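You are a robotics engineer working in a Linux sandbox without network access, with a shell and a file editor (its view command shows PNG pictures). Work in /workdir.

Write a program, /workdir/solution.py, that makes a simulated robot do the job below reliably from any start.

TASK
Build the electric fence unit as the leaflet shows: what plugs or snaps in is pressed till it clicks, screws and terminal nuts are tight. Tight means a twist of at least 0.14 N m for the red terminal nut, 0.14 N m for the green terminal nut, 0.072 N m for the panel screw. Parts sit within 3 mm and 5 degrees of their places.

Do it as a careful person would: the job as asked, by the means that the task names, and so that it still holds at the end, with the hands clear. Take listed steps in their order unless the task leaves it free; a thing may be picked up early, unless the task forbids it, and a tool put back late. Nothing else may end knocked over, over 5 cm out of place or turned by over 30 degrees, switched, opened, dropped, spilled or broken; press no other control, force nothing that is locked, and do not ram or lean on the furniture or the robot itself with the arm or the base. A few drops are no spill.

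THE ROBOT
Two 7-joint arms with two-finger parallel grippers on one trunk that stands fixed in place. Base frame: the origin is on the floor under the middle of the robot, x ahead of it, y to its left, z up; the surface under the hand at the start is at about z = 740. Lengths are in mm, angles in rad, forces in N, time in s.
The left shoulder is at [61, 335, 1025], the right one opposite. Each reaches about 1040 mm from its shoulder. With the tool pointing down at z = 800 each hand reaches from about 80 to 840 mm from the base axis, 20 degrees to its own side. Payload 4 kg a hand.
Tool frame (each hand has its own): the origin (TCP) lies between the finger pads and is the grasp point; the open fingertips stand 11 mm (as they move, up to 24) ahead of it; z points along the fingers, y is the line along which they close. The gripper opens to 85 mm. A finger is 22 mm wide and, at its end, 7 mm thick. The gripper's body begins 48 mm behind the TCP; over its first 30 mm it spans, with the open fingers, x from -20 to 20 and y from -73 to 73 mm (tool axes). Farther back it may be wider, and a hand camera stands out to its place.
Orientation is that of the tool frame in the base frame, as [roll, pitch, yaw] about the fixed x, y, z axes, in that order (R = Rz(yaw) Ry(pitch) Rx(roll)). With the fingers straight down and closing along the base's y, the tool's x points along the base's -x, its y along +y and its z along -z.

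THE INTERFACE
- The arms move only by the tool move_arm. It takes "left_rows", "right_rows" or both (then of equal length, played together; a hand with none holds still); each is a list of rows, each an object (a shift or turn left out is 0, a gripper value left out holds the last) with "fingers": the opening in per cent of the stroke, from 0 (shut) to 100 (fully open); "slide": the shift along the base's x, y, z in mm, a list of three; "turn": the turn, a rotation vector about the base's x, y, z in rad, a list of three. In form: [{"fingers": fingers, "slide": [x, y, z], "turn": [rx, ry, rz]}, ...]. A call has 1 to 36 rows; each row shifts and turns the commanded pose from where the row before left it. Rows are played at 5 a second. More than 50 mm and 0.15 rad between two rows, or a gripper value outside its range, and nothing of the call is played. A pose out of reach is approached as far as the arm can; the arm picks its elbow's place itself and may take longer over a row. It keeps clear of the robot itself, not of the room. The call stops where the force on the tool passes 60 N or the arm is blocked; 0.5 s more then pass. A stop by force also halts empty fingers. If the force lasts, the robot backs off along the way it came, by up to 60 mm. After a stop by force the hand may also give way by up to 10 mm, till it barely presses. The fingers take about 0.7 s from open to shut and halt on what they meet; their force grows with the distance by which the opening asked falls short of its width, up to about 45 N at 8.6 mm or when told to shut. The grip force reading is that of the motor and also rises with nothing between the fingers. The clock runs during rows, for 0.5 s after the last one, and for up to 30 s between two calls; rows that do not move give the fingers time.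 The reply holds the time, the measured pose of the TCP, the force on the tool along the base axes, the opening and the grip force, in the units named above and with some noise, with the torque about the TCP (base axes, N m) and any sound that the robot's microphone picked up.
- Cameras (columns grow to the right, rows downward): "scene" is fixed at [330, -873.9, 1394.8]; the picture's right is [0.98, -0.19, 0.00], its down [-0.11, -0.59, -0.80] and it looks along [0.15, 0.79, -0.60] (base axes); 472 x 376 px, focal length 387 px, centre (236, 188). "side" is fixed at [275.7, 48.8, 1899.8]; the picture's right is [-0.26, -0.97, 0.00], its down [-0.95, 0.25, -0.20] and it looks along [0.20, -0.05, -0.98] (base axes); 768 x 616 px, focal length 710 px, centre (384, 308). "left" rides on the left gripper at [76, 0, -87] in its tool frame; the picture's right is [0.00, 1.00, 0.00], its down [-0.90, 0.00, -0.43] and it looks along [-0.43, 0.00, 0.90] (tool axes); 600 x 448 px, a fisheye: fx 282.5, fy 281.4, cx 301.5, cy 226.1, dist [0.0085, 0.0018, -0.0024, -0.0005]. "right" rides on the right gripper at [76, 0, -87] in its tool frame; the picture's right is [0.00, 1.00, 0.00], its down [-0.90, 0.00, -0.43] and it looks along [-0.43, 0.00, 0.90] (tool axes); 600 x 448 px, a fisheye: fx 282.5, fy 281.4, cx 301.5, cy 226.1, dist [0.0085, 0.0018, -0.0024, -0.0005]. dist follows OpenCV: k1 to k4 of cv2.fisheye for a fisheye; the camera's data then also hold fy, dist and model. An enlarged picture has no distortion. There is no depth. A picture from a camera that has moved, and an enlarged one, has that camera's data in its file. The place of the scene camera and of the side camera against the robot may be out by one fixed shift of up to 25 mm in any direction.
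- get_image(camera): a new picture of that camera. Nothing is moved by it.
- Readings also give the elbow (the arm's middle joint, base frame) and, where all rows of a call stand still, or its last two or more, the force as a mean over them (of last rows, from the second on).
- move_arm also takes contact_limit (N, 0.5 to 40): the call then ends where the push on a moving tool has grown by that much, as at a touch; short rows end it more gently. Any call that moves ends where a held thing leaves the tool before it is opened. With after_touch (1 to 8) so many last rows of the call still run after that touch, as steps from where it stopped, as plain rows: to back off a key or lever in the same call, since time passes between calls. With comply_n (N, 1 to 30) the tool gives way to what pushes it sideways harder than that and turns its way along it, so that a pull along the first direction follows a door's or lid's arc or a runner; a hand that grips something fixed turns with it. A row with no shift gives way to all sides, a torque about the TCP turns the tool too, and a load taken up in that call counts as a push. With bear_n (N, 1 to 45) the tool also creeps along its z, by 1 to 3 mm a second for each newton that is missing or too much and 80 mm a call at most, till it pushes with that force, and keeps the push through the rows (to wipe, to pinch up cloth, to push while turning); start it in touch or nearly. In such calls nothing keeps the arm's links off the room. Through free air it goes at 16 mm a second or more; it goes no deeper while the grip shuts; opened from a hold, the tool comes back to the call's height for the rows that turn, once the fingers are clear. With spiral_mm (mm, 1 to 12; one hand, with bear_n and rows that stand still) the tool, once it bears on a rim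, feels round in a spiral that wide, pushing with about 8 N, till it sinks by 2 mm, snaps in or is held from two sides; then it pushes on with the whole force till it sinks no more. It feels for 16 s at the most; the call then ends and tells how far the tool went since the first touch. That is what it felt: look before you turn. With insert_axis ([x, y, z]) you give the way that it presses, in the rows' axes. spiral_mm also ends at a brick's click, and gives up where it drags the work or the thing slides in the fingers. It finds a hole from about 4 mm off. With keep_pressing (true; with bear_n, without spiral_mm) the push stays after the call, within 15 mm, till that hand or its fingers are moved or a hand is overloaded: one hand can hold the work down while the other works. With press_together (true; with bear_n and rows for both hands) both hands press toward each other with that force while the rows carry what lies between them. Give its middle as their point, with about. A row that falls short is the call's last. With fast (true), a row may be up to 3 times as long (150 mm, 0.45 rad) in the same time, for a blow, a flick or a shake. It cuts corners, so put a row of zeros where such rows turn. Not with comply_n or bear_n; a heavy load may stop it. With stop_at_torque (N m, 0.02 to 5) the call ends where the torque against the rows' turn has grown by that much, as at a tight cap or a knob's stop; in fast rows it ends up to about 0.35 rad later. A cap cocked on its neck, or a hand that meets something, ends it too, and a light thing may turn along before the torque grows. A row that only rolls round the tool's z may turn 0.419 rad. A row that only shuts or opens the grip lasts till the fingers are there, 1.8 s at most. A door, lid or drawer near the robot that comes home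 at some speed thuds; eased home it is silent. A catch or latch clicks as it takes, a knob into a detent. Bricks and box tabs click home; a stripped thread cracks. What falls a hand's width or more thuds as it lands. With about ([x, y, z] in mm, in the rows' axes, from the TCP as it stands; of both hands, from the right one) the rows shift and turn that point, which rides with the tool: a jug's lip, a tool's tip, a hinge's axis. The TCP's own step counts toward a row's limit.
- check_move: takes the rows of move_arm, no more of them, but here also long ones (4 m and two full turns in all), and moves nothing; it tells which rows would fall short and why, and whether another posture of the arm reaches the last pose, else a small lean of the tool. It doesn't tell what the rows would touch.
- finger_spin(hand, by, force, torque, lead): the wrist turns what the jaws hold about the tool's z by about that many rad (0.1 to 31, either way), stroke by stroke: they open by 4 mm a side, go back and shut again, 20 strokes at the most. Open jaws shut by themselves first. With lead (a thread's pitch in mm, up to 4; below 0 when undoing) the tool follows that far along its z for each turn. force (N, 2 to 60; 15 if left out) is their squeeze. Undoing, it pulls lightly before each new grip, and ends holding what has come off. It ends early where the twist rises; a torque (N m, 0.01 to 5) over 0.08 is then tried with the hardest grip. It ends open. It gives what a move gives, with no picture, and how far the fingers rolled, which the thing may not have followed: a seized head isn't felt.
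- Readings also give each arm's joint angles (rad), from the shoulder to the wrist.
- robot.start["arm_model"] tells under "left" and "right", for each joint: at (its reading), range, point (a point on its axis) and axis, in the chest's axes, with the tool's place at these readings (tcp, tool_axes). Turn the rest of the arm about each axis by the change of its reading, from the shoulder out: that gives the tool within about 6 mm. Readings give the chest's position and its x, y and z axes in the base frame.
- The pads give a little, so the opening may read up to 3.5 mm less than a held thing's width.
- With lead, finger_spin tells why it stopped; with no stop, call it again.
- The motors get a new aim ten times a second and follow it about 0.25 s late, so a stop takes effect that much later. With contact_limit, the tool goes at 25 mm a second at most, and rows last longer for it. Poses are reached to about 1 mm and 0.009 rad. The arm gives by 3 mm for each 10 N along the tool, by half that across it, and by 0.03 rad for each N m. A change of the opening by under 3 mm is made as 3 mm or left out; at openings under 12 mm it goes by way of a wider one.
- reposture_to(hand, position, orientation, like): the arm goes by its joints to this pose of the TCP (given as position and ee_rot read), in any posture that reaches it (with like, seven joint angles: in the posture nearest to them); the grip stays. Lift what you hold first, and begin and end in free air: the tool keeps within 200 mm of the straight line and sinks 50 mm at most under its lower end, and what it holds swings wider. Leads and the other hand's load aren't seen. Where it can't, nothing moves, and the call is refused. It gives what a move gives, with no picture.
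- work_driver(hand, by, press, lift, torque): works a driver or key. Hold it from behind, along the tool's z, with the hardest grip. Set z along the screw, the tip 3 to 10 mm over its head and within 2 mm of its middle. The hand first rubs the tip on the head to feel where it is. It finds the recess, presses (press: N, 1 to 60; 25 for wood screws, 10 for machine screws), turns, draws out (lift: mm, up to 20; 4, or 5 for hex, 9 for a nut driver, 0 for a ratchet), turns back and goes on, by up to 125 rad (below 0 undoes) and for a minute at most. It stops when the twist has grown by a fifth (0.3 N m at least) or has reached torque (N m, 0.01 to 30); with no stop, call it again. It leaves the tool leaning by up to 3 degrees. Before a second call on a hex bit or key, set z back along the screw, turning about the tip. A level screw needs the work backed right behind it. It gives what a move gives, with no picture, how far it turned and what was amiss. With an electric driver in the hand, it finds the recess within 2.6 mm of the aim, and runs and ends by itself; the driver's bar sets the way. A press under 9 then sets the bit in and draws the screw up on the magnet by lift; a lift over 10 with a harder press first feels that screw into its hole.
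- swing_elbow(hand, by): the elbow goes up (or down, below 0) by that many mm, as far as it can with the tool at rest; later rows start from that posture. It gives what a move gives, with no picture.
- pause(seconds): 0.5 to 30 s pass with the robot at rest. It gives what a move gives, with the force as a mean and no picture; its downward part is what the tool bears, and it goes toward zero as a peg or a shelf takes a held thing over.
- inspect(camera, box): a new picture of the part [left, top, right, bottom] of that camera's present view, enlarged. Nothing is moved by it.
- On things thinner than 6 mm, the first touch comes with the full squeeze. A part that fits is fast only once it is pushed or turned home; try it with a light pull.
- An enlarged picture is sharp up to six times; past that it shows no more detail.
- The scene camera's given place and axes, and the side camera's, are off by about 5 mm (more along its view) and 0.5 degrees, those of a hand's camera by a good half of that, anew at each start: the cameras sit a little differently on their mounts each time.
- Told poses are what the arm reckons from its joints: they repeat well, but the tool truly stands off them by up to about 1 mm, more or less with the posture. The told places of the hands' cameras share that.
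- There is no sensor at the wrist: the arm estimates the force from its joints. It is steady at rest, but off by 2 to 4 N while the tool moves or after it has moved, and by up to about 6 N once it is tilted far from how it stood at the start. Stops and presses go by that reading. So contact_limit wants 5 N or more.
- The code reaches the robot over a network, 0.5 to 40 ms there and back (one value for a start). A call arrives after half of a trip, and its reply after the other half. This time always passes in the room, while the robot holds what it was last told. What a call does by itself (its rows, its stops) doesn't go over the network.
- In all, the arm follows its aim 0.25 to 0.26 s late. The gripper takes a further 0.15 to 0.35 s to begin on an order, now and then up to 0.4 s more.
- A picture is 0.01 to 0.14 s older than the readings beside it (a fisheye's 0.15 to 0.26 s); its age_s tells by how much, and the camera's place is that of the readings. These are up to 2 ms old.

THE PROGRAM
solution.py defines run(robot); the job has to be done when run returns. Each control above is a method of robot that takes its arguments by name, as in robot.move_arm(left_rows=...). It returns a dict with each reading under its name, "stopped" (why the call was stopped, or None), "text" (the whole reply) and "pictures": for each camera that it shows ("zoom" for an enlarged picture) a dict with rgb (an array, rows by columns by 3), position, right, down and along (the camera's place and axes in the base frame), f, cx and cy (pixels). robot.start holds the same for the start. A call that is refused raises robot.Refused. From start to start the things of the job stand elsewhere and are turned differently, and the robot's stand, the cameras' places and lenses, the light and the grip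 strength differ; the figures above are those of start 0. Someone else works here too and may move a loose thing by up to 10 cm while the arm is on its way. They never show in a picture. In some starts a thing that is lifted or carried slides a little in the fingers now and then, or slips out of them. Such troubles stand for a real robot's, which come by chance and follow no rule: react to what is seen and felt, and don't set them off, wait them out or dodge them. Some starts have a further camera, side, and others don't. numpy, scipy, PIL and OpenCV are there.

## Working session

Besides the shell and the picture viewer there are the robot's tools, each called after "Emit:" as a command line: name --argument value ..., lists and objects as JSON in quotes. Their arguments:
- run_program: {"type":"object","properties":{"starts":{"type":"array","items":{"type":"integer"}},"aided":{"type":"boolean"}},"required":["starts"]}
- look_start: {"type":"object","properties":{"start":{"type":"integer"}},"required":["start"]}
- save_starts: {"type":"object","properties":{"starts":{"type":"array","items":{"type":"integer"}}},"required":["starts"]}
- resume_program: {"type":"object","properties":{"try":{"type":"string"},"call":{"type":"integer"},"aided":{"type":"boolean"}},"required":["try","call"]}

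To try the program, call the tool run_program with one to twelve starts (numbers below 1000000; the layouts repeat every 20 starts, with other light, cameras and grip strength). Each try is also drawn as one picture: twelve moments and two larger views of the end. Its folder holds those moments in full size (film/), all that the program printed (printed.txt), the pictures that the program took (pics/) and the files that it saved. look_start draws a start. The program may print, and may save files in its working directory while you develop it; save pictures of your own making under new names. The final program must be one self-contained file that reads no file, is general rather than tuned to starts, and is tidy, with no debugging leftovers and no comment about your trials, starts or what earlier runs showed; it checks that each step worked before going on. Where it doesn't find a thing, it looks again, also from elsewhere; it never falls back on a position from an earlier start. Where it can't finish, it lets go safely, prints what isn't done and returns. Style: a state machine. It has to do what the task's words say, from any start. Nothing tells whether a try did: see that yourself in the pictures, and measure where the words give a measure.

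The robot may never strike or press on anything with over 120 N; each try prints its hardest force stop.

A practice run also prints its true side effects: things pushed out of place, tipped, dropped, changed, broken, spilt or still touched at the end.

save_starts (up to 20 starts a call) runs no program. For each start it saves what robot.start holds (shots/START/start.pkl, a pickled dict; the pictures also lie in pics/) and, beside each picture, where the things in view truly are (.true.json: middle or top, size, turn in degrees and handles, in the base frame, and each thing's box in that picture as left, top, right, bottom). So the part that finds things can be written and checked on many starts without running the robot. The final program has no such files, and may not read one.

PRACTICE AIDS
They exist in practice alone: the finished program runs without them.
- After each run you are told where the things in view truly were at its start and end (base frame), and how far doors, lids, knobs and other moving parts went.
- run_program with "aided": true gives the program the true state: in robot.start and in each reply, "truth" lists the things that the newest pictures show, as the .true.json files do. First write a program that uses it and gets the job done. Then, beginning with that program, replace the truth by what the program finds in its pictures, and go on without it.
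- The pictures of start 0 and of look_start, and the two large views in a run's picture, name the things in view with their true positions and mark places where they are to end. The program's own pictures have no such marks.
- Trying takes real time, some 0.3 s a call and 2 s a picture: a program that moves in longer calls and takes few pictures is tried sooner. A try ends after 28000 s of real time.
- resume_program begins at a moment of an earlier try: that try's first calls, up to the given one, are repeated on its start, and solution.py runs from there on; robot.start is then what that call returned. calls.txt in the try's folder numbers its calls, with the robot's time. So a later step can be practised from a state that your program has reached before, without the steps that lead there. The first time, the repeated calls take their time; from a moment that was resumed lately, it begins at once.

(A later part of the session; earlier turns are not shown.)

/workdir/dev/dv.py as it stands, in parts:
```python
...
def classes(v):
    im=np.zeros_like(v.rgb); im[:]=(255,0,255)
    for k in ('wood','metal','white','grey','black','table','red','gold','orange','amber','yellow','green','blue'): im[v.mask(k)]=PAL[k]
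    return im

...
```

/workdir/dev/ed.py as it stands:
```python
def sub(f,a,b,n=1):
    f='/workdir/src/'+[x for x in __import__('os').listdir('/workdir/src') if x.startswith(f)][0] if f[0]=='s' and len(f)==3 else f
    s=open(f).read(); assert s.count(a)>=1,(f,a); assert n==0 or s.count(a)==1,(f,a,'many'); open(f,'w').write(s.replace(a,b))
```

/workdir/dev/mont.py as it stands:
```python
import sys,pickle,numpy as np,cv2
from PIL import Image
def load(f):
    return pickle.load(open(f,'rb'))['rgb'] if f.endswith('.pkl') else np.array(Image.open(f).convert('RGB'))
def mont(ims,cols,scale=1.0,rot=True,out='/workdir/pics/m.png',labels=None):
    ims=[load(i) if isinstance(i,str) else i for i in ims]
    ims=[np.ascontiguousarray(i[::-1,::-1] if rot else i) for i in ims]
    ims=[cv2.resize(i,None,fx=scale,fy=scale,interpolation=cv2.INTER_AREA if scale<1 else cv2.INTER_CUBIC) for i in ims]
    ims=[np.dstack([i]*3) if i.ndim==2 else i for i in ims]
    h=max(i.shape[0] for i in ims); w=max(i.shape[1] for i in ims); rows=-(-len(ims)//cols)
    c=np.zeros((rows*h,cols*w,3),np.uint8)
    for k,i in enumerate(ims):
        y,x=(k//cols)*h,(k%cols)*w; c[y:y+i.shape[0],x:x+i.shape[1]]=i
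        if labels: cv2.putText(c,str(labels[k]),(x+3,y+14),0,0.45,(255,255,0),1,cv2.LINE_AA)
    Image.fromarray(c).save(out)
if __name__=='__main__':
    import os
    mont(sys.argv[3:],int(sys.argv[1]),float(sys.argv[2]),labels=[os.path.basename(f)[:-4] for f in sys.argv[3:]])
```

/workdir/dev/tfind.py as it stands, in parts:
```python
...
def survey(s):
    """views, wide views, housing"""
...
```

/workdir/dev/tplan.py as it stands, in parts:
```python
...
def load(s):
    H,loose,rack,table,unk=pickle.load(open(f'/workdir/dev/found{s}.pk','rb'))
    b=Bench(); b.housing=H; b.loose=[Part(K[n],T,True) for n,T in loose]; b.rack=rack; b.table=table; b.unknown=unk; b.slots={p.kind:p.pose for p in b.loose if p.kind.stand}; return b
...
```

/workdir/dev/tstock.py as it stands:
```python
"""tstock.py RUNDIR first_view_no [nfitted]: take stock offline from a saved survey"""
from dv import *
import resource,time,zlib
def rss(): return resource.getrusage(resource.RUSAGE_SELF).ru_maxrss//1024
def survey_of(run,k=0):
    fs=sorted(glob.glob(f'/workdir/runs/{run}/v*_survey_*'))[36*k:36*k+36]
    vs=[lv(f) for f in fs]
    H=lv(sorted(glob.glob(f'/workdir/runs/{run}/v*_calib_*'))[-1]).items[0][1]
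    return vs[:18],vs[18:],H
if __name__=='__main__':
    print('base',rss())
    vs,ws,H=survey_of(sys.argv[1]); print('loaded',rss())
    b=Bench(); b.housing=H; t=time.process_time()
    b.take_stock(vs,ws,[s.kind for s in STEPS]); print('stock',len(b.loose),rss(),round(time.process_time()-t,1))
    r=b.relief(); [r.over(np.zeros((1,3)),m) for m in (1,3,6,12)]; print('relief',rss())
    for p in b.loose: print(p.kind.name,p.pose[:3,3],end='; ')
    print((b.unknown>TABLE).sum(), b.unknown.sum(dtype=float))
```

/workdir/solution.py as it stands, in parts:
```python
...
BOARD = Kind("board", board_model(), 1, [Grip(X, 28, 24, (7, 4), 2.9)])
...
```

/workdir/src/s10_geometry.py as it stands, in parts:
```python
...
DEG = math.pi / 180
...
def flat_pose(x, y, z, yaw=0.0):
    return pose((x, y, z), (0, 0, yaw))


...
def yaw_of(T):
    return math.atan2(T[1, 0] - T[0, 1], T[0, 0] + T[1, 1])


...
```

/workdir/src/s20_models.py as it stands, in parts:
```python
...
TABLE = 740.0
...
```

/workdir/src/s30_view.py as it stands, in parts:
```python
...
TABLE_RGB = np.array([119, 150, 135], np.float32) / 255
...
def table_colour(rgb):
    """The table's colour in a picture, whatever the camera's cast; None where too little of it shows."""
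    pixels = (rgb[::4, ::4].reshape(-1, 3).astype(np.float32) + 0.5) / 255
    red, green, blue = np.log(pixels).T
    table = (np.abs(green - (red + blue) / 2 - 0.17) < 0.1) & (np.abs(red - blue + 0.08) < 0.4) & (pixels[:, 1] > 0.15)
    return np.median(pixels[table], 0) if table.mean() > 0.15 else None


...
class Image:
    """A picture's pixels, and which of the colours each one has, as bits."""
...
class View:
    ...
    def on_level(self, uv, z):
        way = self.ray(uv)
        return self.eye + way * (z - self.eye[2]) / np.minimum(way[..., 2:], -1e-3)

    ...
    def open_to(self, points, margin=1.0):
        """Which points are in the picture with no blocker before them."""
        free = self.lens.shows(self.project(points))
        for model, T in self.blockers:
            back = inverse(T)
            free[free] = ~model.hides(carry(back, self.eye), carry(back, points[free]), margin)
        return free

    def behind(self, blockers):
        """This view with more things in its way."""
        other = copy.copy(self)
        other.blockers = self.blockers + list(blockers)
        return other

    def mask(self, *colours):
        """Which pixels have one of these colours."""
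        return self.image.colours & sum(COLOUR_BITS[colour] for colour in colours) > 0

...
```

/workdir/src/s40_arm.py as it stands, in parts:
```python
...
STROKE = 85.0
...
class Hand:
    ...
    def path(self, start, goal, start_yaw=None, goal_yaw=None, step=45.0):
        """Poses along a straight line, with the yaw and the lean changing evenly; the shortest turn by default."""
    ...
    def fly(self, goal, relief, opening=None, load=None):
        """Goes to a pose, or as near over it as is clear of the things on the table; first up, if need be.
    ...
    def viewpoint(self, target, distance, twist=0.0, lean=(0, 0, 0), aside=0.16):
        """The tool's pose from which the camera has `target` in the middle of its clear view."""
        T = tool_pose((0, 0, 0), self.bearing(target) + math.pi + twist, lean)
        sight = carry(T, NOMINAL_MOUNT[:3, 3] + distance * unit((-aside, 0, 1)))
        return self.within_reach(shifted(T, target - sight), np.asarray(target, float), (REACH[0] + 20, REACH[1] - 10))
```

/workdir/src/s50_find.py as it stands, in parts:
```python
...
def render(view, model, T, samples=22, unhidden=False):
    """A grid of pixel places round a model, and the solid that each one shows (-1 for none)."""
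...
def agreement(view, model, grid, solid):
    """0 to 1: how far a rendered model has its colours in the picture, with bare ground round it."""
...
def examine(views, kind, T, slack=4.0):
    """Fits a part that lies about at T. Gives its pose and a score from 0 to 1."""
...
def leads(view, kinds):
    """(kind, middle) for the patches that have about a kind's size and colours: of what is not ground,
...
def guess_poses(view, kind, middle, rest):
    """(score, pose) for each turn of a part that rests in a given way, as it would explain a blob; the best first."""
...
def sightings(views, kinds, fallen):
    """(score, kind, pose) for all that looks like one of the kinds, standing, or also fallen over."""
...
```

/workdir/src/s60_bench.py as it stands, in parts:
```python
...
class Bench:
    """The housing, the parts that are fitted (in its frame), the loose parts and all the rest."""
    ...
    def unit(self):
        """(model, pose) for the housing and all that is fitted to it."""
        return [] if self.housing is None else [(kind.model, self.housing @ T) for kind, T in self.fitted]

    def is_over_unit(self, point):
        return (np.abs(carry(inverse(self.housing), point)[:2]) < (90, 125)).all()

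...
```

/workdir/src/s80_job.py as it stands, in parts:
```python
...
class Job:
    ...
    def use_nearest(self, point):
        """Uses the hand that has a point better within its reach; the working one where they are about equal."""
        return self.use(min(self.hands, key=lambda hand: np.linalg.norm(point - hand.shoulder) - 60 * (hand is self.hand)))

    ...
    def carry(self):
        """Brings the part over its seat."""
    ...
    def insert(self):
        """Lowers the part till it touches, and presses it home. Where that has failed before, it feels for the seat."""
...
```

```bash
cd /workdir && pkill -f tplan.py; cat dev/tfind.py; cat dev/ed.py; cat src/s30_view.py | sed -n 1,120p
```

```text
from dv import *
from tstock import survey_of
import time
MM=pickle.load(open('/workdir/dev/mounts.pk','rb'))
def survey(s):
    """views, wide views, housing"""
    run=[r for r in glob.glob(f'/workdir/runs/02[4-9]_start{s}')+glob.glob(f'/workdir/runs/0[3-9]?_start{s}') if len(glob.glob(r+'/v*_survey_*'))>=36]
    if run:
        vs,ws,H=survey_of(os.path.basename(run[0])); last=TABLE_RGB
        for v in vs+ws:
            t=table_colour(v.rgb); last=last if t is None else t; v.image=Image(v.rgb,last)
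        return vs,ws,H
    vs=[ldvw(f) for f in sorted(glob.glob(f'/workdir/runs/02[01]_start{s}/s_*.vw'))]
    for v in vs: v.camera=v.tool@MM[s][v.handname][1]
    return [v for v in vs if v.lens.dist is None],[v for v in vs if v.lens.dist is not None],MM[s]['right'][0]
def regain(vs,level):
    g=level/np.mean([v.image.table_rgb[1]*255 for v in vs]); rng=np.random.default_rng(0)
    for v in vs:
        rgb=np.clip(v.rgb*g+rng.normal(0,2 if g<1 else 0,v.rgb.shape),0,255).astype(np.uint8); t=table_colour(rgb); v.image=Image(rgb,v.image.table_rgb*g if t is None else t)
if __name__=='__main__':
  level=float(os.environ.get('LEVEL',0)); notes=[]; debug(lambda *a:notes.append(a))
  for s in map(int,sys.argv[1:]):
    vs,ws,H=survey(s); t=time.time(); notes.clear()
    if level: regain(vs+ws,level)
    b=Bench(); b.housing=H; b.take_stock(vs,ws,[st.kind for st in STEPS])
    old=pickle.load(open(f'/workdir/dev/found{s}.pk','rb'))[1] if os.path.exists(f'/workdir/dev/found{s}.pk') else []
    diff=[p.kind.name for p in b.loose if not any(n==p.kind.name and np.linalg.norm(T[:3,3]-p.pose[:3,3])<3 for n,T in old)]
    print(s,len(vs),len(ws),len(b.loose),round(time.time()-t,1),'s missing',[k.name for k in {st.kind for st in STEPS} if sum(p.kind is k for p in b.loose)<sum(st.kind is k for st in STEPS)],'diff',diff if old else '-',
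          'low',[(a[1],float(a[-1])) for a in notes if a[0]=='stock' and a[-1]<0.6],'unk',int((b.unknown>TABLE).sum()),flush=True)
    if not level: pickle.dump((H,[(p.kind.name,p.pose) for p in b.loose],b.rack,b.table,b.unknown),open(f'/workdir/dev/found{s}.pk','wb'))
def sub(f,a,b,n=1):
    f='/workdir/src/'+[x for x in __import__('os').listdir('/workdir/src') if x.startswith(f)][0] if f[0]=='s' and len(f)==3 else f
    s=open(f).read(); assert s.count(a)>=1,(f,a); assert n==0 or s.count(a)==1,(f,a,'many'); open(f,'w').write(s.replace(a,b))
# ----------------------------------------------------------------------------
# Pictures, and fitting models to their edges
# ----------------------------------------------------------------------------

EDGE_NOISE = 1.5
TABLE_RGB = np.array([119, 150, 135], np.float32) / 255
# Ranges of hue, saturation and value, once the picture is balanced on the table's green.
COLOURS = {
    "table": [(128, 175, 0.125, 0.29, 0.2, 9)],
    "wood": [(15, 43, 0.17, 0.58, 0.15, 9), (43, 54, 0.17, 0.4, 0.15, 9)],
    "red": [(-25, 16, 0.28, 1, 0.15, 9)],
    "orange": [(16, 38, 0.55, 1, 0.35, 9), (16, 56, 0.3, 1, 0.62, 9)],
    "amber": [(33, 56, 0.55, 1, 0.4, 9), (36, 70, 0.28, 1, 0.62, 9)],
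    "gold": [(30, 66, 0.3, 1, 0.3, 9)],
    "yellow": [(42, 72, 0.48, 1, 0.3, 9), (44, 76, 0.28, 1, 0.62, 9)],
    "green": [(75, 148, 0.28, 1, 0.2, 9), (75, 134, 0.17, 1, 0.2, 9)],
    "blue": [(200, 235, 0.4, 1, 0.2, 9)],
    "black": [(-60, 300, 0, 0.16, 0, 0.54), (-60, 300, 0, 0.5, 0, 0.22)],
    "grey": [(-60, 300, 0, 0.125, 0.42, 9)],
    "white": [(-60, 300, 0, 0.125, 0.3, 9)],
    "metal": [(-60, 300, 0, 0.135, 0, 9)],
}
GLARE = ((246, 150, 0), (255, 255, 200))
COLOUR_BITS = {name: 1 << k for k, name in enumerate(COLOURS)}
COLOUR_BITS["ground"] = COLOUR_BITS["table"] | COLOUR_BITS["wood"]


def table_colour(rgb):
    """The table's colour in a picture, whatever the camera's cast; None where too little of it shows."""
    pixels = (rgb[::4, ::4].reshape(-1, 3).astype(np.float32) + 0.5) / 255
    red, green, blue = np.log(pixels).T
    table = (np.abs(green - (red + blue) / 2 - 0.17) < 0.1) & (np.abs(red - blue + 0.08) < 0.4) & (pixels[:, 1] > 0.15)
    return np.median(pixels[table], 0) if table.mean() > 0.15 else None


class Lens:
    """A camera's projection. Pixel places are array indices."""

    def __init__(self, picture):
        self.f = np.array([picture["f"], picture.get("fy", picture["f"])], float)
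        self.centre = np.array([picture["cx"], picture["cy"]], float) - 0.5
        self.dist = picture.get("dist")
        self.size = np.array(picture["rgb"].shape[1::-1])

    def bend(self, angle):
        k, a2 = self.dist, angle * angle
        return angle * (1 + a2 * (k[0] + a2 * (k[1] + a2 * (k[2] + a2 * k[3]))))

    def project(self, p):
        if self.dist is None:
            return self.centre + self.f * p[..., :2] / np.maximum(p[..., 2:], 1e-3)
        r = np.linalg.norm(p[..., :2], axis=-1, keepdims=True) + 1e-9
        return self.centre + self.f * p[..., :2] / r * self.bend(np.arctan2(r, p[..., 2:]))

    def ray(self, uv):
        m = (np.asarray(uv, float) - self.centre) / self.f
        if self.dist is None:
            return unit(np.concatenate([m, np.ones_like(m[..., :1])], -1))
        r = np.linalg.norm(m, axis=-1, keepdims=True) + 1e-9
        angle = r
        for _ in range(3):
            angle = angle + r - self.bend(angle)
        return np.concatenate([m / r * np.sin(angle), np.cos(angle)], -1)

    def shows(self, uv, border=3):
        inside = ((uv >= border) & (uv <= self.size - 1 - border)).all(-1)
        if self.dist is not None:
            inside &= np.linalg.norm((uv - self.centre) / self.f, axis=-1) < 1.03
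        return inside


class Image:
    """A picture's pixels, and which of the colours each one has, as bits."""

    def __init__(self, rgb, table_rgb):
        self.rgb, self.table_rgb = np.asarray(rgb, np.uint8), table_rgb
        balanced = cv2.GaussianBlur(self.rgb.astype(np.float32), (0, 0), 0.7) * (TABLE_RGB / table_rgb / 255)
        hue, saturation, value = cv2.split(cv2.cvtColor(balanced, cv2.COLOR_RGB2HSV))
        hsv = cv2.merge([(hue + 60) % 360 - 60, saturation, value])
        self.colours = np.zeros(hue.shape, np.uint16)
        for name, ranges in COLOURS.items():
            self.colours[np.any([cv2.inRange(hsv, r[::2], r[1::2]) for r in ranges], 0)] |= COLOUR_BITS[name]
        self.colours[cv2.inRange(self.rgb, *GLARE) > 0] |= sum(COLOUR_BITS[name] for name in ("orange", "amber", "yellow"))

    @functools.lru_cache(7)
    def slopes(self, blur):
        """The gradients of the three channels, along the columns and the rows."""
        soft = cv2.GaussianBlur(16 * np.sqrt(self.rgb.astype(np.float32) + 12), (0, 0), blur)
        return [cv2.Sobel(soft, cv2.CV_32F, dx, 1 - dx, ksize=1) / 2 for dx in (1, 0)]


class View:
    """A picture, the poses of its camera and of the tool, and the (model, pose) pairs that stand in its way."""

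    def __init__(self, picture, camera, blockers=(), table_rgb=TABLE_RGB, tool=None):
        self.lens = Lens(picture)
        self.image = Image(picture["rgb"], table_rgb)
        self.camera, self.tool = camera, tool
        self.blockers = list(blockers)

    @property
    def eye(self):
        return self.camera[:3, 3]

    def project(self, points):
        return self.lens.project((points - self.eye) @ self.camera[:3, :3])

    def ray(self, uv):
        return self.lens.ray(uv) @ self.camera[:3, :3].T

    def on_level(self, uv, z):
        way = self.ray(uv)
        return self.eye + way * (z - self.eye[2]) / np.minimum(way[..., 2:], -1e-3)

    def mm_per_pixel(self, point):
        depth = (point - self.eye) @ self.camera[:3, 2] if self.lens.dist is None else np.linalg.norm(point - self.eye)
        return max(depth, 1.0) / self.lens.f[0]

    def open_to(self, points, margin=1.0):
        """Which points are in the picture with no blocker before them."""
```

```bash
cd /workdir && cat > /tmp/e.py <<'E'
import sys; sys.path.insert(0,'/workdir/dev')
from ed import sub
sub('s60','''        in_vain = sum(other.kind is kind and np.linalg.norm(other.middle - middle) < 12 for other in self.false_leads)''',
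'''        in_vain = sum(other is kind and np.linalg.norm(place - middle) < 12 for other, place in self.false_leads)''')
sub('s60','''        for part in self.loose:
            if part.kind.stand and not part.fallen and not self.is_over_unit(part.middle):
                self.slots.setdefault(part.kind, part.pose)
''','''        self.note_slots()

    def note_slots(self):
        """Notes where the fuses stand in their rack, and so the rack."""
        for part in self.loose:
            if part.kind.stand and part.sure and not (part.fallen or part.askew):
                self.slots[part.kind] = part.pose
''')
sub('s80','''self.setbacks = self.surveys = self.takes''','''self.setbacks = self.surveys = self.misses = self.takes''')
sub('s80','''        return self.choose if len(self.bench.loose) > count and self.progress.setbacks % 2 else self.survey''',
'''        return self.choose if len(self.bench.loose) > count and self.progress.misses < 2 else self.survey''')
sub('s80','''        part, kind = self.part, self.part.kind
        hand = self.use_nearest(part.middle)
        hand.fly(hand.viewpoint(part.middle, 200 + 0.7 * kind.size.max()), self.relief, STROKE)''','''        part, kind, place = self.part, self.part.kind, self.part.middle
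        hand = self.use_nearest(place)
        hand.fly(hand.viewpoint(place, 200 + 0.7 * kind.size.max()), self.relief, STROKE)''')
sub('s80','''            self.bench.false_leads.append(part)
''','''            self.bench.false_leads.append((kind, place))
            self.progress.misses += 1
''')
sub('s80','''        part.pose, part.sure = T, True
        self.relief''','''        part.pose, part.sure, self.progress.misses = T, True, 0
        self.bench.note_slots()
        self.relief''')
sub('s80','''not part.sure and part not in self.bench.false_leads:''','''not part.sure and not self.progress.misses:''')
sub('s60','''        self.false_leads = []
''','''        self.false_leads = []       # (kind, place) for the sightings that a close look has not borne out
''')
sub('s60','''        self.slots = {}
''','''        self.slots = {}             # for each fuse, its pose in the rack
''')
E
python3 /tmp/e.py && (timeout 500 python3 dev/tfind.py 20 23 26 34 46 48 66 68 > /tmp/a.txt 2>&1 & timeout 500 python3 dev/tfind.py 72 74 77 81 82 47 49 61 > /tmp/b.txt 2>&1; wait; cat /tmp/a.txt /tmp/b.txt)
```

```text
20 18 18 20 22.4 s missing [] diff [] low [] unk 13425
23 18 18 20 22.8 s missing [] diff [] low [] unk 12340
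26 14 0 20 14.7 s missing [] diff [] low [] unk 8029
34 18 18 20 21.3 s missing [] diff [] low [] unk 15689
46 18 18 20 22.9 s missing [] diff [] low [] unk 15076
48 18 18 20 22.1 s missing [] diff [] low [] unk 16925
66 18 18 20 22.4 s missing [] diff - low [] unk 15780
68 18 18 20 23.3 s missing [] diff - low [] unk 17855
72 18 18 19 20.5 s missing ['board'] diff - low [] unk 18160
74 18 18 20 20.6 s missing [] diff - low [] unk 14520
77 18 18 20 23.2 s missing [] diff - low [] unk 16408
81 18 18 20 23.0 s missing [] diff - low [] unk 15730
82 18 18 20 21.3 s missing [] diff - low [] unk 15335
47 18 18 20 22.6 s missing [] diff [] low [] unk 17877
49 18 18 20 22.0 s missing [] diff [] low [] unk 16433
61 18 18 20 21.4 s missing [] diff [] low [] unk 15684
```

```bash
cd /workdir && cat dev/tstock.py | head -20; ls runs | tail -30; ls runs/028_start72 | grep survey | sed -n '1p;36p;37p;$p'; grep -n "stock" runs/028_start72/log.txt | head -24
```

```text
"""tstock.py RUNDIR first_view_no [nfitted]: take stock offline from a saved survey"""
from dv import *
import resource,time,zlib
def rss(): return resource.getrusage(resource.RUSAGE_SELF).ru_maxrss//1024
def survey_of(run,k=0):
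    fs=sorted(glob.glob(f'/workdir/runs/{run}/v*_survey_*'))[36*k:36*k+36]
    vs=[lv(f) for f in fs]
    H=lv(sorted(glob.glob(f'/workdir/runs/{run}/v*_calib_*'))[-1]).items[0][1]
    return vs[:18],vs[18:],H
if __name__=='__main__':
    print('base',rss())
    vs,ws,H=survey_of(sys.argv[1]); print('loaded',rss())
    b=Bench(); b.housing=H; t=time.process_time()
    b.take_stock(vs,ws,[s.kind for s in STEPS]); print('stock',len(b.loose),rss(),round(time.process_time()-t,1))
    r=b.relief(); [r.over(np.zeros((1,3)),m) for m in (1,3,6,12)]; print('relief',rss())
    for p in b.loose: print(p.kind.name,p.pose[:3,3],end='; ')
    print((b.unknown>TABLE).sum(), b.unknown.sum(dtype=float))
026_start47
026_start48
026_start49
026_start51
026_start52
026_start57
026_start58
026_start61
026_start62
027_start58
028_start66
028_start68
028_start69
028_start71
028_start72
028_start74
028_start77
028_start78
028_start81
028_start82
029_start100
029_start103
029_start104
029_start105
029_start107
029_start119
029_start66
029_start72
029_start74
029_start82
v011_survey_transformer.vw
v046_survey_transformer.vw
v153_survey_redfuse.vw
v296_survey_redfuse.vw
40:97 stock relay [ 554.73 -238.61  739.26] 41 0 0.9
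41:97 stock capacitor [591.3  -94.44 739.52] 129 0 0.88
42:97 stock display [764.67 -96.85 739.36] 56 0 0.86
43:97 stock yellow fuse [ 464.12 -164.78  748.58] 0 0 0.85
44:97 stock red fuse [ 464.33 -125.3   748.55] 0 0 0.85
45:97 stock red nut [ 757.37 -281.09  739.75] 0 0 0.84
46:97 stock transformer [ 693.01 -214.24  738.67] 7 0 0.84
47:97 stock green nut [ 413.83 -303.45  739.97] 0 0 0.83
48:97 stock black rocker [516.38 -67.1  739.74] 82 0 0.82
49:97 stock black rocker [ 611.72 -159.82  739.49] 101 0 0.82
50:97 stock lamp [ 568.81 -374.65  739.62] 0 0 0.82
51:97 stock knob [ 805.43 -390.17  739.03] 0 0 0.79
52:97 stock siren [ 540.99 -313.42  739.21] 0 0 0.78
53:97 stock screw [ 633.18 -333.85  740.06] 0 0 0.75
54:97 stock battery [464.34 352.71 739.05] 62 0 0.73
55:97 stock black rocker [412.7  156.62 739.79] 45 0 0.72
56:97 stock red rocker [ 878.87 -230.1   739.66] 35 0 0.69
57:97 stock screw [683.61 -86.44 739.75] 0 0 0.62
58:97 stock board [451.82 507.62 739.5 ] 17 0 0.49
356:452 stock relay [512.39 467.01 750.47] 107 90 0.51
```

```bash
cd /workdir && cat > dev/x15.py <<'E'
from tfind import *
import PIL.Image
vs,ws,H=survey(72)
b=Bench(); b.housing=H
vs=[v.behind(b.unit()) for v in vs]
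T=flat_pose(451.8,507.6,740,17*DEG)
ims=[]
for i,v in enumerate(vs):
    o=v.open_to(carry(T,BOARD.model.corners)).mean()
    if o>0.2:
        L=[m for k,m in leads(v,[BOARD]) if np.linalg.norm(v.on_level(m,755)-T[:3,3])<60]
        print(i,round(o,2),L,[round(guess_poses(v,BOARD,m,BOARD.rests[0])[0][0],2) for m in L],agreement(v,BOARD.model,*render(v,BOARD.model,T)))
        ims.append(np.vstack([cv2.resize(v.rgb,(500,500)),cv2.resize(classes(v),(500,500))]))
print(examine(vs,BOARD,T))
print([(round(s,2),T[:3,3],yaw_of(T)/DEG) for s,k,T in sightings(vs,[BOARD],False)])
PIL.Image.fromarray(np.hstack(ims)).save('/workdir/pics/m.png')
E
python3 dev/x15.py
```

```text
0 0.28 [] [] 0.4412012059454891
4 0.36 [] [] 0.565038393570522
5 1.0 [array([112.82, 412.59]), array([115.  , 411.71])] [np.float64(0.55), np.float64(0.58)] 0.7196487190909222
6 1.0 [] [] 0.09221227638223652
7 0.98 [] [] 0.06651994592067229
(array([[  0.96,  -0.29,   0.  , 451.83],
       [  0.29,   0.96,   0.  , 507.61],
       [ -0.  ,  -0.  ,   1.  , 739.51],
       [  0.  ,   0.  ,   0.  ,   1.  ]]), np.float64(0.2573512808773961))
[(np.float64(0.26), array([451.84, 507.63, 739.53]), 16.771974193632285), (np.float64(0.26), array([451.81, 507.61, 739.52]), 16.79891707550766)]
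```

View /workdir/pics/m.png

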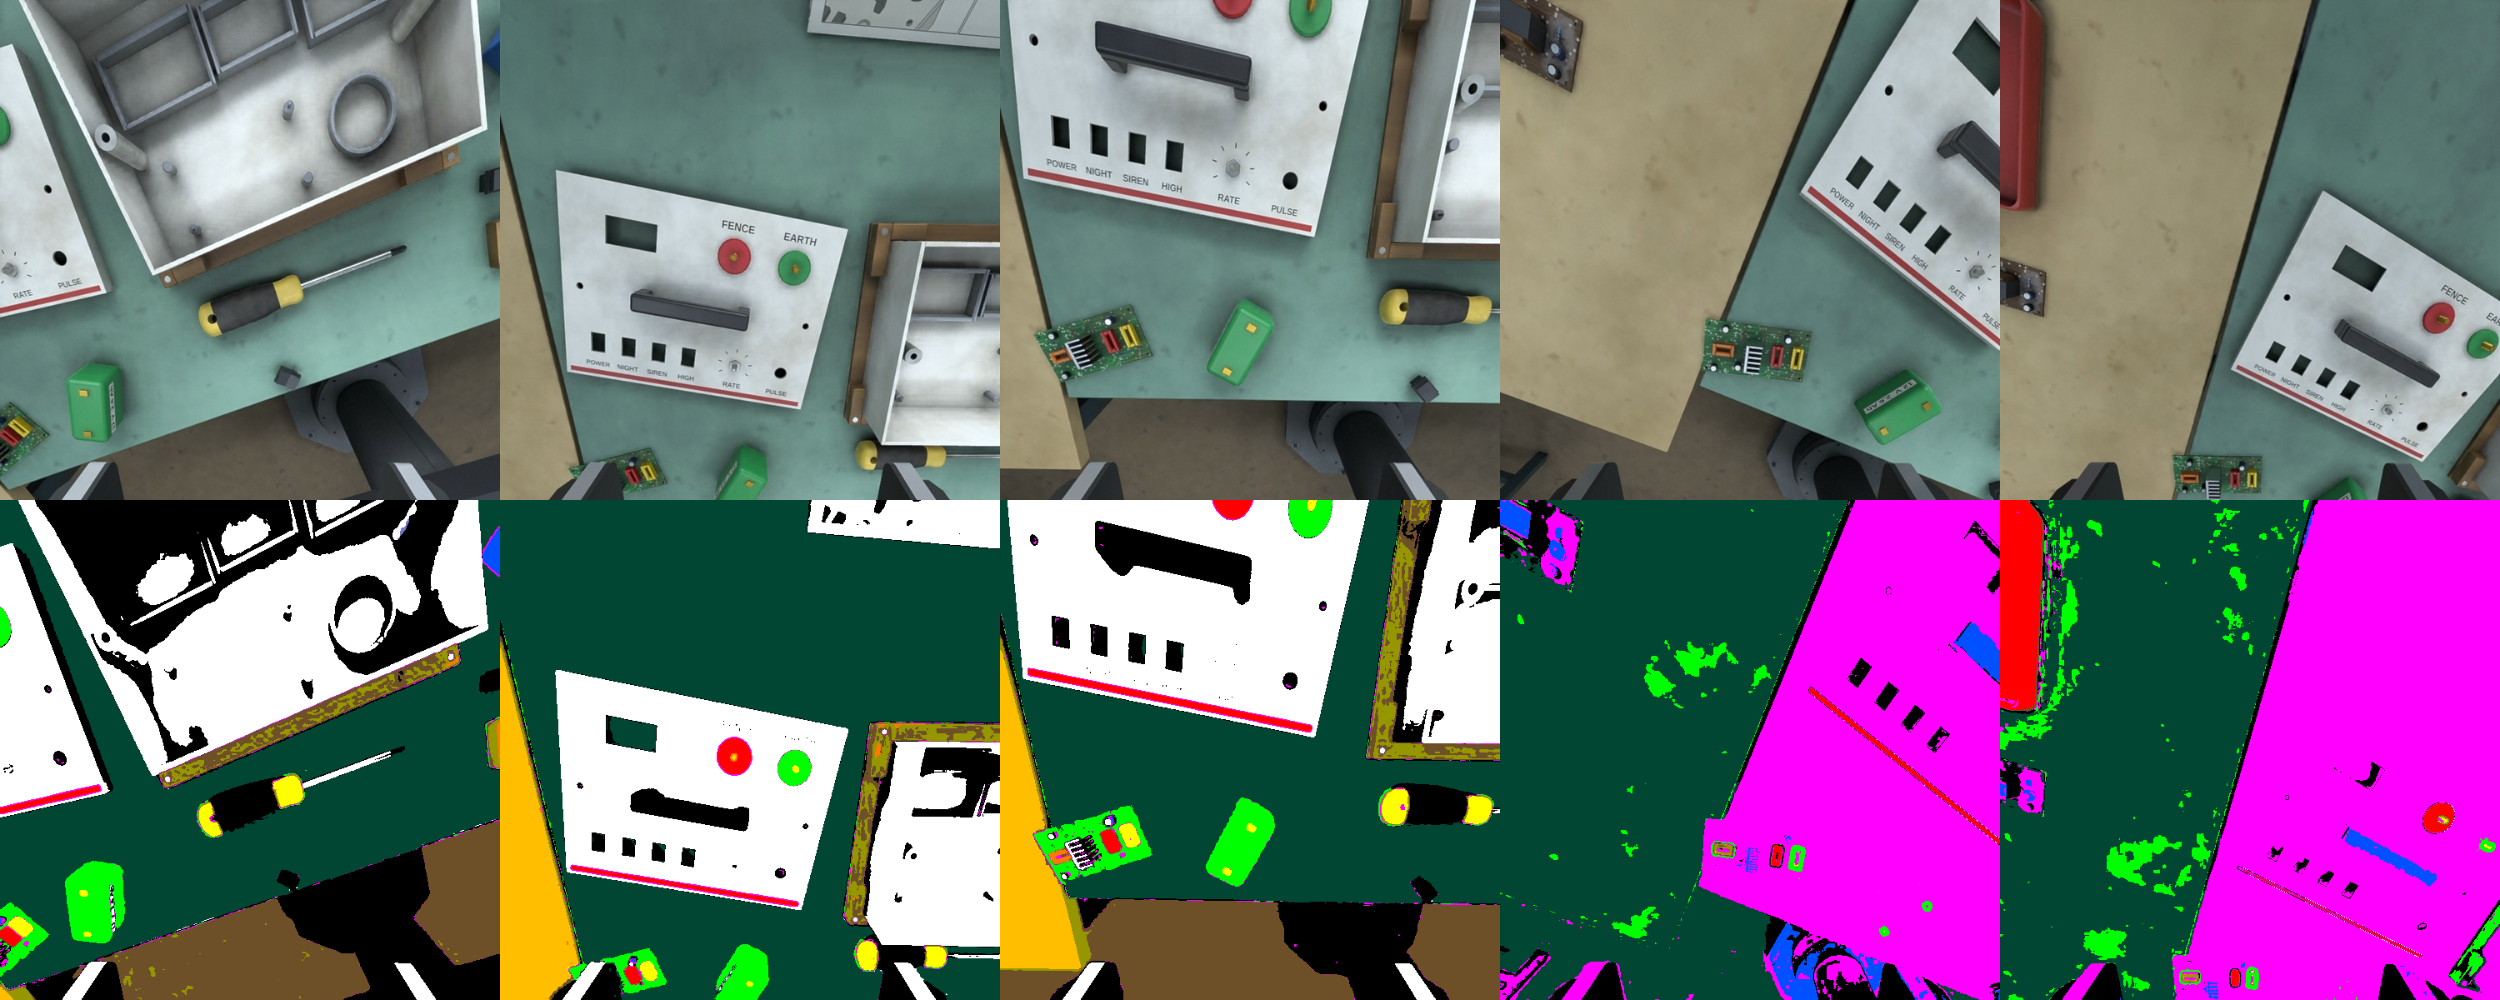

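```bash
cd /workdir && cat > dev/x16.py <<'E'
from dv import *
for run in ('028_start72','028_start66','028_start74','028_start81','025_start34','026_start48','029_start107'):
    rows=[]
    for f in sorted(glob.glob(f'/workdir/runs/{run}/v*.vw'))[:150]:
        d=pickle.load(open(f,'rb')); rgb=cv2.imdecode(d['jpg'],1); t=table_colour(rgb)
        if t is None: continue
        r,g,b=np.log(t); rows.append((g-(r+b)/2,r-b,t[1]*255,os.path.basename(f)[:12]))
    a=np.array([r[:3] for r in rows])
    print(run,len(a)); print(' g',(100*a[:,0]).round().astype(int).tolist()); print(' rb',(100*a[:,1]).round().astype(int).tolist()); print(' v',a[:,2].round().astype(int).tolist())
E
python3 dev/x16.py
```

```text
028_start72 118
 g [15, 14, 16, 15, 14, 15, 18, 18, 17, 17, 18, 18, 17, 18, 18, 18, 8, 7, 21, 15, 15, 16, 15, 15, 15, 15, 15, 14, 20, 19, 19, 18, 20, 18, 12, 19, 17, 13, 15, 15, 15, 14, 14, 13, 14, 14, 15, 15, 14, 14, 16, 17, 16, 16, 17, 18, 17, 16, 16, 20, 19, 16, 17, 16, 16, 16, 17, 17, 16, 15, 16, 13, 14, 15, 16, 15, 13, 17, 17, 22, 21, 7, 7, 16, 17, 16, 16, 17, 16, 17, 16, 15, 16, 16, 17, 17, 16, 16, 16, 17, 16, 17, 16, 16, 16, 16, 18, 16, 17, 17, 16, 15, 17, 15, 13, 15, 17, 18]
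 rb [-15, -15, -14, -14, -14, -16, -22, -22, -22, -23, -23, -22, -22, -23, -22, -20, 26, 24, -10, -15, -15, -14, -14, -14, -15, -15, -15, -15, -11, -16, -15, -12, -12, -3, 12, -9, -4, -14, -15, -15, -15, -14, -13, -13, -14, -14, -14, -15, -13, -13, -16, -24, -20, -21, -23, -23, -22, -21, -21, -18, -21, -19, -20, -19, -19, -20, -22, -22, -19, -15, -15, -13, -13, -15, -15, -13, -14, -24, -24, -12, -4, 26, 24, -22, -23, -23, -22, -24, -23, -24, -23, -21, -23, -23, -23, -23, -23, -21, -23, -24, -22, -22, -23, -17, -24, -24, -24, -21, -22, -24, -23, -18, -19, -12, -10, -15, -22, -22]
 v [142, 172, 132, 142, 124, 126, 136, 136, 132, 146, 134, 130, 130, 118, 122, 134, 144, 132, 122, 148, 128, 126, 132, 138, 156, 150, 150, 132, 164, 158, 160, 156, 164, 172, 166, 152, 152, 166, 158, 146, 128, 156, 176, 180, 156, 144, 138, 136, 176, 154, 146, 124, 144, 156, 146, 138, 126, 156, 148, 142, 130, 162, 150, 102, 102, 156, 148, 148, 152, 144, 136, 164, 162, 148, 160, 144, 176, 118, 128, 136, 150, 152, 146, 120, 124, 110, 116, 122, 116, 138, 124, 98, 134, 124, 132, 116, 122, 126, 128, 124, 114, 136, 106, 145, 146, 120, 126, 104, 124, 120, 126, 158, 172, 124, 102, 148, 150, 136]
028_start66 138
 g [14, 14, 15, 16, 16, 17, 15, 15, 15, 16, 15, 15, 15, 16, 16, 15, 15, 16, 15, 16, 15, 16, 15, 15, 16, 16, 16, 16, 15, 15, 15, 16, 15, 15, 14, 15, 15, 14, 14, 14, 16, 14, 14, 14, 14, 15, 16, 16, 14, 14, 16, 16, 15, 13, 15, 15, 14, 14, 16, 15, 15, 14, 15, 14, 16, 16, 14, 14, 14, 15, 15, 15, 15, 16, 15, 15, 16, 16, 15, 16, 16, 16, 15, 15, 16, 16, 16, 16, 16, 16, 15, 16, 15, 16, 16, 15, 15, 15, 15, 15, 14, 14, 14, 15, 14, 14, 14, 16, 14, 14, 14, 14, 15, 16, 16, 16, 16, 15, 16, 15, 16, 16, 15, 15, 16, 15, 15, 16, 15, 16, 16, 14, 14, 14, 14, 14, 14, 13]
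 rb [-2, -2, -5, -5, -3, -3, -4, -2, -2, 0, 1, -3, -3, -3, -2, 1, 0, -1, -3, -2, -5, -6, -7, -5, -5, -4, -7, -7, 0, -1, -2, -1, -1, 1, 1, -1, -2, -3, -3, -4, -5, -4, -2, -3, -5, -5, -4, -4, -5, -5, -8, -8, -5, -3, -1, -3, -2, -1, -1, 0, 3, 1, 2, -1, 4, 4, -2, 4, 4, -2, 3, 3, 3, -1, -4, -3, 0, 0, -3, -3, -3, -2, 0, 0, -2, -3, -3, -5, -5, -7, -6, -5, -4, -7, -7, -1, -2, -2, -1, -1, 0, 0, -1, -2, -4, -4, -4, -6, -5, -3, -2, -4, -5, -5, -4, -5, -6, -6, -4, -4, -7, -6, 0, -2, -3, -2, -1, -1, -1, -1, -2, -4, -4, -4, -5, -4, -3, -2]
 v [152, 148, 130, 122, 122, 128, 150, 142, 136, 152, 144, 138, 138, 120, 146, 146, 128, 148, 130, 122, 134, 124, 124, 128, 126, 122, 124, 120, 184, 170, 166, 156, 172, 164, 172, 168, 138, 164, 156, 148, 114, 148, 150, 164, 148, 118, 114, 124, 152, 162, 132, 116, 154, 152, 130, 126, 164, 164, 156, 134, 138, 150, 144, 156, 132, 132, 188, 126, 126, 166, 140, 140, 146, 148, 146, 150, 138, 150, 140, 140, 126, 146, 142, 138, 134, 126, 124, 132, 130, 126, 136, 132, 132, 140, 118, 180, 166, 168, 162, 172, 164, 168, 176, 140, 140, 154, 166, 124, 148, 174, 158, 164, 120, 126, 134, 136, 128, 130, 132, 120, 132, 134, 146, 142, 130, 144, 150, 142, 132, 152, 138, 156, 154, 156, 162, 158, 150, 164]
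028_start74 129
 g [14, 14, 17, 16, 16, 16, 17, 16, 17, 16, 16, 17, 15, 16, 15, 16, 13, 15, 18, 15, 16, 15, 13, 15, 15, 14, 15, 13, 15, 15, 14, 15, 15, 14, 15, 14, 17, 15, 15, 14, 15, 15, 15, 14, 15, 14, 13, 14, 13, 13, 14, 13, 13, 14, 14, 13, 15, 15, 14, 14, 15, 16, 16, 15, 14, 14, 14, 14, 15, 16, 15, 15, 16, 15, 16, 14, 16, 16, 16, 16, 14, 15, 15, 15, 15, 16, 14, 14, 15, 15, 14, 14, 15, 14, 14, 15, 15, 16, 14, 15, 15, 14, 14, 15, 15, 15, 13, 15, 14, 15, 15, 13, 15, 15, 15, 15, 14, 15, 13, 15, 18, 15, 15, 14, 15, 15, 15, 14, 15]
 rb [-9, -9, -10, -10, -9, -11, -15, -15, -15, -15, -15, -15, -15, -19, -16, -15, -13, -12, -11, -11, -10, -9, -12, -9, -8, -8, -9, -13, -13, -13, -13, -10, -13, -12, -12, -13, -9, -9, -9, -10, -11, -9, -8, -8, -8, -12, -12, -12, -11, -12, -13, -11, -12, -13, -8, -7, -10, -11, -9, -9, -15, -17, -16, -12, -13, -11, -11, -16, -16, -18, -16, -16, -16, -13, -15, -13, -14, -14, -8, -9, -10, -9, -9, -7, -7, -7, -9, -9, -4, -8, -9, -9, -9, -8, -9, -10, -7, -9, -7, -8, -9, -8, -7, -9, -9, -9, -11, -10, -8, -8, -10, -12, -14, -14, -14, -19, -15, -15, -13, -12, -12, -9, -10, -10, -10, -9, -8, -8, -8]
 v [184, 170, 138, 156, 124, 142, 136, 150, 134, 144, 164, 144, 158, 130, 162, 158, 164, 154, 130, 166, 144, 170, 146, 176, 182, 208, 178, 152, 204, 204, 180, 164, 194, 204, 196, 184, 138, 206, 168, 154, 142, 208, 208, 214, 208, 138, 136, 148, 150, 158, 148, 162, 156, 154, 190, 182, 166, 168, 196, 202, 168, 154, 134, 190, 192, 156, 156, 156, 142, 150, 182, 168, 156, 176, 138, 186, 122, 122, 146, 158, 182, 216, 206, 194, 194, 198, 204, 212, 144, 112, 202, 170, 190, 168, 184, 192, 190, 194, 194, 206, 198, 196, 174, 180, 166, 182, 168, 172, 206, 194, 192, 158, 176, 168, 158, 132, 162, 166, 172, 158, 138, 200, 166, 176, 160, 210, 230, 222, 240]
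028_start81 99
 g [15, 15, 17, 16, 16, 16, 15, 15, 14, 15, 15, 15, 14, 14, 15, 15, 14, 15, 15, 17, 16, 16, 16, 15, 16, 16, 16, 16, 14, 13, 13, 14, 14, 13, 13, 13, 14, 15, 15, 15, 16, 14, 15, 14, 14, 16, 16, 16, 14, 14, 16, 15, 15, 15, 15, 14, 16, 14, 15, 15, 13, 13, 12, 12, 17, 17, 15, 15, 16, 16, 17, 15, 15, 16, 14, 15, 15, 16, 15, 15, 14, 15, 15, 13, 15, 15, 15, 16, 16, 16, 16, 16, 16, 17, 16, 16, 16, 16, 17]
 rb [-10, -9, -10, -10, -8, -8, -15, -16, -16, -16, -17, -15, -14, -18, -16, -17, -16, -17, -18, -10, -9, -8, -10, -11, -10, -11, -12, -11, -16, -15, -15, -16, -15, -15, -16, -16, -17, -9, -9, -9, -10, -9, -9, -8, -9, -10, -10, -10, -9, -9, -11, -11, -9, -9, -17, -16, -18, -15, -16, -17, -15, -15, -10, -10, -10, -9, -9, -8, -11, -10, -10, -9, -9, -8, -5, -9, -8, -6, -5, -9, -8, -17, -17, -15, -17, -15, -17, -17, -17, -17, -16, -18, -18, -12, -10, -10, -10, -10, -10]
 v [184, 198, 158, 148, 154, 132, 136, 116, 104, 114, 138, 116, 118, 122, 134, 156, 130, 128, 104, 170, 142, 156, 152, 160, 172, 184, 162, 144, 160, 156, 156, 142, 158, 164, 164, 164, 132, 196, 186, 166, 142, 196, 196, 208, 196, 142, 154, 158, 180, 174, 136, 116, 170, 188, 132, 120, 106, 144, 124, 130, 156, 156, 100, 100, 136, 120, 202, 196, 160, 164, 160, 210, 188, 126, 122, 192, 186, 126, 118, 194, 180, 120, 116, 102, 124, 120, 136, 148, 130, 134, 128, 152, 152, 160, 168, 160, 160, 168, 172]
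025_start34 46
 g [16, 16, 18, 19, 18, 18, 20, 20, 20, 20, 20, 20, 19, 20, 20, 19, 19, 20, 19, 18, 19, 19, 18, 16, 17, 16, 17, 18, 17, 18, 18, 18, 18, 17, 17, 17, 19, 16, 16, 16, 16, 15, 16, 16, 16, 17]
 rb [-3, -4, -5, -5, -3, -5, -8, -8, -9, -9, -9, -10, -8, -12, -9, -7, -8, -8, -10, -4, -5, -4, -4, -2, -1, -1, -2, -5, -7, -9, -9, -9, -8, -7, -7, -8, -9, -3, -3, -5, -4, -2, -1, -2, -1, -4]
 v [174, 166, 138, 134, 128, 132, 146, 146, 138, 140, 156, 114, 130, 120, 128, 154, 142, 130, 118, 152, 138, 138, 142, 180, 186, 198, 168, 136, 162, 162, 162, 134, 162, 164, 180, 154, 136, 194, 192, 170, 148, 178, 184, 218, 198, 132]
026_start48 45
 g [16, 16, 17, 18, 17, 18, 19, 19, 18, 20, 19, 19, 21, 20, 20, 20, 21, 21, 17, 17, 17, 17, 16, 17, 17, 17, 17, 17, 17, 17, 20, 17, 17, 17, 13, 19, 15, 15, 17, 17, 15, 15, 15, 15, 17]
 rb [-4, -2, -2, -3, -3, -3, -10, -11, -9, -11, -11, -9, -13, -11, -11, -12, -12, -13, -3, -3, -5, -6, -4, -4, -4, -5, -6, -10, -10, -10, -5, -10, -9, -8, 27, -11, -2, -3, -5, -5, -4, -3, -3, -3, -6]
 v [146, 164, 130, 136, 136, 134, 142, 166, 132, 160, 154, 126, 144, 162, 158, 148, 152, 146, 146, 126, 130, 128, 136, 134, 130, 142, 126, 194, 210, 204, 232, 196, 206, 210, 250, 154, 190, 172, 124, 130, 162, 154, 166, 170, 128]
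029_start107 140
 g [16, 15, 15, 15, 15, 15, 15, 15, 15, 16, 16, 15, 15, 15, 15, 16, 16, 15, 16, 16, 16, 16, 15, 15, 17, 16, 16, 16, 17, 17, 16, 17, 16, 16, 16, 16, 16, 16, 16, 16, 16, 16, 16, 15, 15, 15, 16, 15, 15, 16, 16, 16, 15, 15, 15, 14, 15, 15, 16, 14, 14, 14, 14, 16, 16, 15, 16, 17, 17, 16, 15, 17, 17, 17, 16, 18, 18, 17, 17, 17, 17, 17, 16, 16, 15, 15, 16, 16, 17, 16, 15, 17, 17, 17, 18, 16, 18, 17, 17, 18, 16, 17, 16, 16, 18, 16, 17, 15, 15, 17, 17, 16, 17, 17, 17, 17, 18, 18, 16, 15, 16, 16, 16, 16, 16, 17, 16, 16, 14, 16, 15, 16, 17, 16, 17, 16, 17, 16, 16, 16]
 rb [-9, -8, -11, -11, -10, -11, -9, -9, -12, -12, -11, -11, -10, -9, -10, -11, -12, -11, -10, -8, -10, -10, -8, -9, -11, -10, -11, -9, -11, -11, -10, -11, -11, -9, -10, -10, -11, -10, -10, -10, -10, -10, -10, -10, -11, -10, -10, -10, -9, -11, -10, -10, -10, -11, -11, -10, -9, -9, -10, -10, -9, -9, -9, -11, -10, -10, -10, -13, -11, -12, -12, -12, -11, -12, -12, -13, -12, -12, -11, -12, -11, -11, -12, -11, -10, -11, -10, -10, -11, -10, -12, -13, -13, -13, -14, -12, -13, -13, -12, -13, -14, -12, -15, -12, -14, -13, -11, -11, -11, -12, -12, -12, -11, -11, -12, -15, -15, -13, -16, -10, -11, -11, -10, -12, -12, -11, -11, -12, -11, -10, -12, -11, -12, -11, -12, -11, -11, -11, -12, -11]
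 v [154, 152, 124, 128, 136, 132, 138, 154, 132, 128, 136, 130, 144, 156, 126, 124, 128, 126, 144, 138, 132, 130, 124, 130, 132, 128, 136, 124, 136, 126, 118, 112, 126, 128, 134, 126, 110, 144, 132, 130, 146, 136, 150, 160, 152, 132, 168, 158, 150, 130, 150, 156, 150, 142, 140, 156, 162, 148, 120, 158, 162, 146, 152, 144, 124, 114, 126, 144, 148, 156, 152, 134, 142, 132, 122, 118, 116, 152, 130, 146, 134, 134, 152, 166, 156, 150, 136, 156, 138, 160, 150, 142, 130, 122, 124, 144, 112, 120, 132, 128, 120, 132, 114, 126, 122, 130, 122, 160, 166, 114, 120, 130, 136, 124, 124, 110, 102, 130, 110, 162, 154, 150, 152, 148, 146, 142, 144, 160, 142, 154, 150, 148, 136, 142, 130, 142, 130, 118, 130, 132]
```

```bash
cd /workdir && python3 - <<'E'
import sys; sys.path.insert(0,'/workdir/dev')
from ed import sub
sub('s30','(np.abs(red - blue + 0.08) < 0.4)','(np.abs(red - blue + 0.1) < 0.24)')
E
cat > dev/x17.py <<'E'
from tfind import *
import PIL.Image
ims=[]
for s in map(int,sys.argv[1:]):
    vs,ws,H=survey(s)
    far=[v for v in vs if abs(v.on_level(v.lens.centre,TABLE)[1]-H[1,3])>350]
    for v in (far[0],far[2],far[3],far[5]):
        bal=cv2.GaussianBlur(v.rgb.astype(np.float32),(0,0),2)*(TABLE_RGB/v.image.table_rgb/255); hsv=cv2.cvtColor(bal,cv2.COLOR_RGB2HSV)
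        m=(hsv[...,0]>15)&(hsv[...,0]<70)&(hsv[...,1]>0.1)
        if m.mean()>0.15: print(s,round(m.mean(),2),np.percentile(hsv[m],[10,50,90],0).T.round(2).tolist(),'ground',v.mask('ground')[m].mean().round(2))
    ims.append(np.hstack([cv2.resize(x,(200,200)) for v in (far[0],far[2],far[3],far[5]) for x in (v.rgb,classes(v))]))
PIL.Image.fromarray(np.vstack(ims)).save('/workdir/pics/m.png')
E
python3 dev/x17.py 72 66 68 74 77 81 82 69
```

```text
72 0.53 [[35.8, 39.85, 41.24], [0.28, 0.32, 0.34], [0.41, 0.79, 0.85]] ground 0.98
72 0.46 [[37.8, 39.29, 40.6], [0.32, 0.34, 0.36], [0.76, 0.85, 0.94]] ground 0.99
72 0.2 [[32.69, 36.94, 40.63], [0.24, 0.27, 0.47], [0.29, 0.35, 0.68]] ground 0.9
66 0.53 [[35.78, 40.77, 41.46], [0.3, 0.33, 0.35], [0.39, 0.83, 0.9]] ground 0.97
66 0.46 [[38.25, 39.59, 40.6], [0.33, 0.35, 0.37], [0.73, 0.81, 0.89]] ground 0.99
66 0.21 [[31.6, 34.17, 37.98], [0.3, 0.32, 0.46], [0.31, 0.42, 0.69]] ground 0.9
68 0.54 [[35.3, 40.31, 42.21], [0.31, 0.34, 0.36], [0.41, 0.8, 0.86]] ground 0.97
68 0.46 [[37.09, 38.83, 40.23], [0.34, 0.35, 0.37], [0.75, 0.87, 0.98]] ground 0.98
68 0.19 [[34.69, 39.74, 42.45], [0.25, 0.27, 0.47], [0.26, 0.33, 0.63]] ground 0.93
74 0.48 [[40.31, 43.85, 45.47], [0.25, 0.27, 0.3], [0.35, 0.62, 0.69]] ground 0.98
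74 0.39 [[39.61, 41.64, 42.61], [0.29, 0.31, 0.33], [0.67, 0.75, 0.84]] ground 0.98
74 0.18 [[37.02, 41.93, 46.78], [0.2, 0.24, 0.43], [0.23, 0.28, 0.61]] ground 0.94
77 0.52 [[33.95, 37.57, 38.48], [0.3, 0.34, 0.36], [0.39, 0.89, 0.98]] ground 0.97
77 0.43 [[36.01, 37.13, 38.22], [0.34, 0.36, 0.38], [0.82, 0.9, 1.02]] ground 0.98
77 0.19 [[31.16, 33.64, 36.29], [0.29, 0.32, 0.44], [0.31, 0.41, 0.65]] ground 0.94
81 0.53 [[35.21, 39.72, 40.86], [0.29, 0.32, 0.34], [0.4, 0.78, 0.84]] ground 0.98
81 0.46 [[37.29, 38.71, 40.32], [0.32, 0.34, 0.36], [0.77, 0.88, 0.97]] ground 0.99
81 0.2 [[33.63, 36.72, 39.42], [0.26, 0.28, 0.45], [0.31, 0.38, 0.65]] ground 0.91
82 0.53 [[36.52, 40.77, 41.56], [0.29, 0.33, 0.35], [0.41, 0.84, 0.9]] ground 0.97
82 0.46 [[34.79, 36.22, 37.39], [0.32, 0.34, 0.37], [0.79, 0.91, 1.01]] ground 0.98
82 0.19 [[34.74, 37.52, 39.79], [0.26, 0.29, 0.44], [0.31, 0.37, 0.62]] ground 0.95
69 0.54 [[34.25, 39.11, 40.3], [0.32, 0.34, 0.36], [0.44, 0.84, 0.9]] ground 0.97
69 0.47 [[37.59, 39.29, 40.64], [0.34, 0.36, 0.39], [0.74, 0.85, 0.93]] ground 0.98
69 0.19 [[33.29, 36.61, 38.95], [0.27, 0.29, 0.49], [0.31, 0.38, 0.72]] ground 0.94
```

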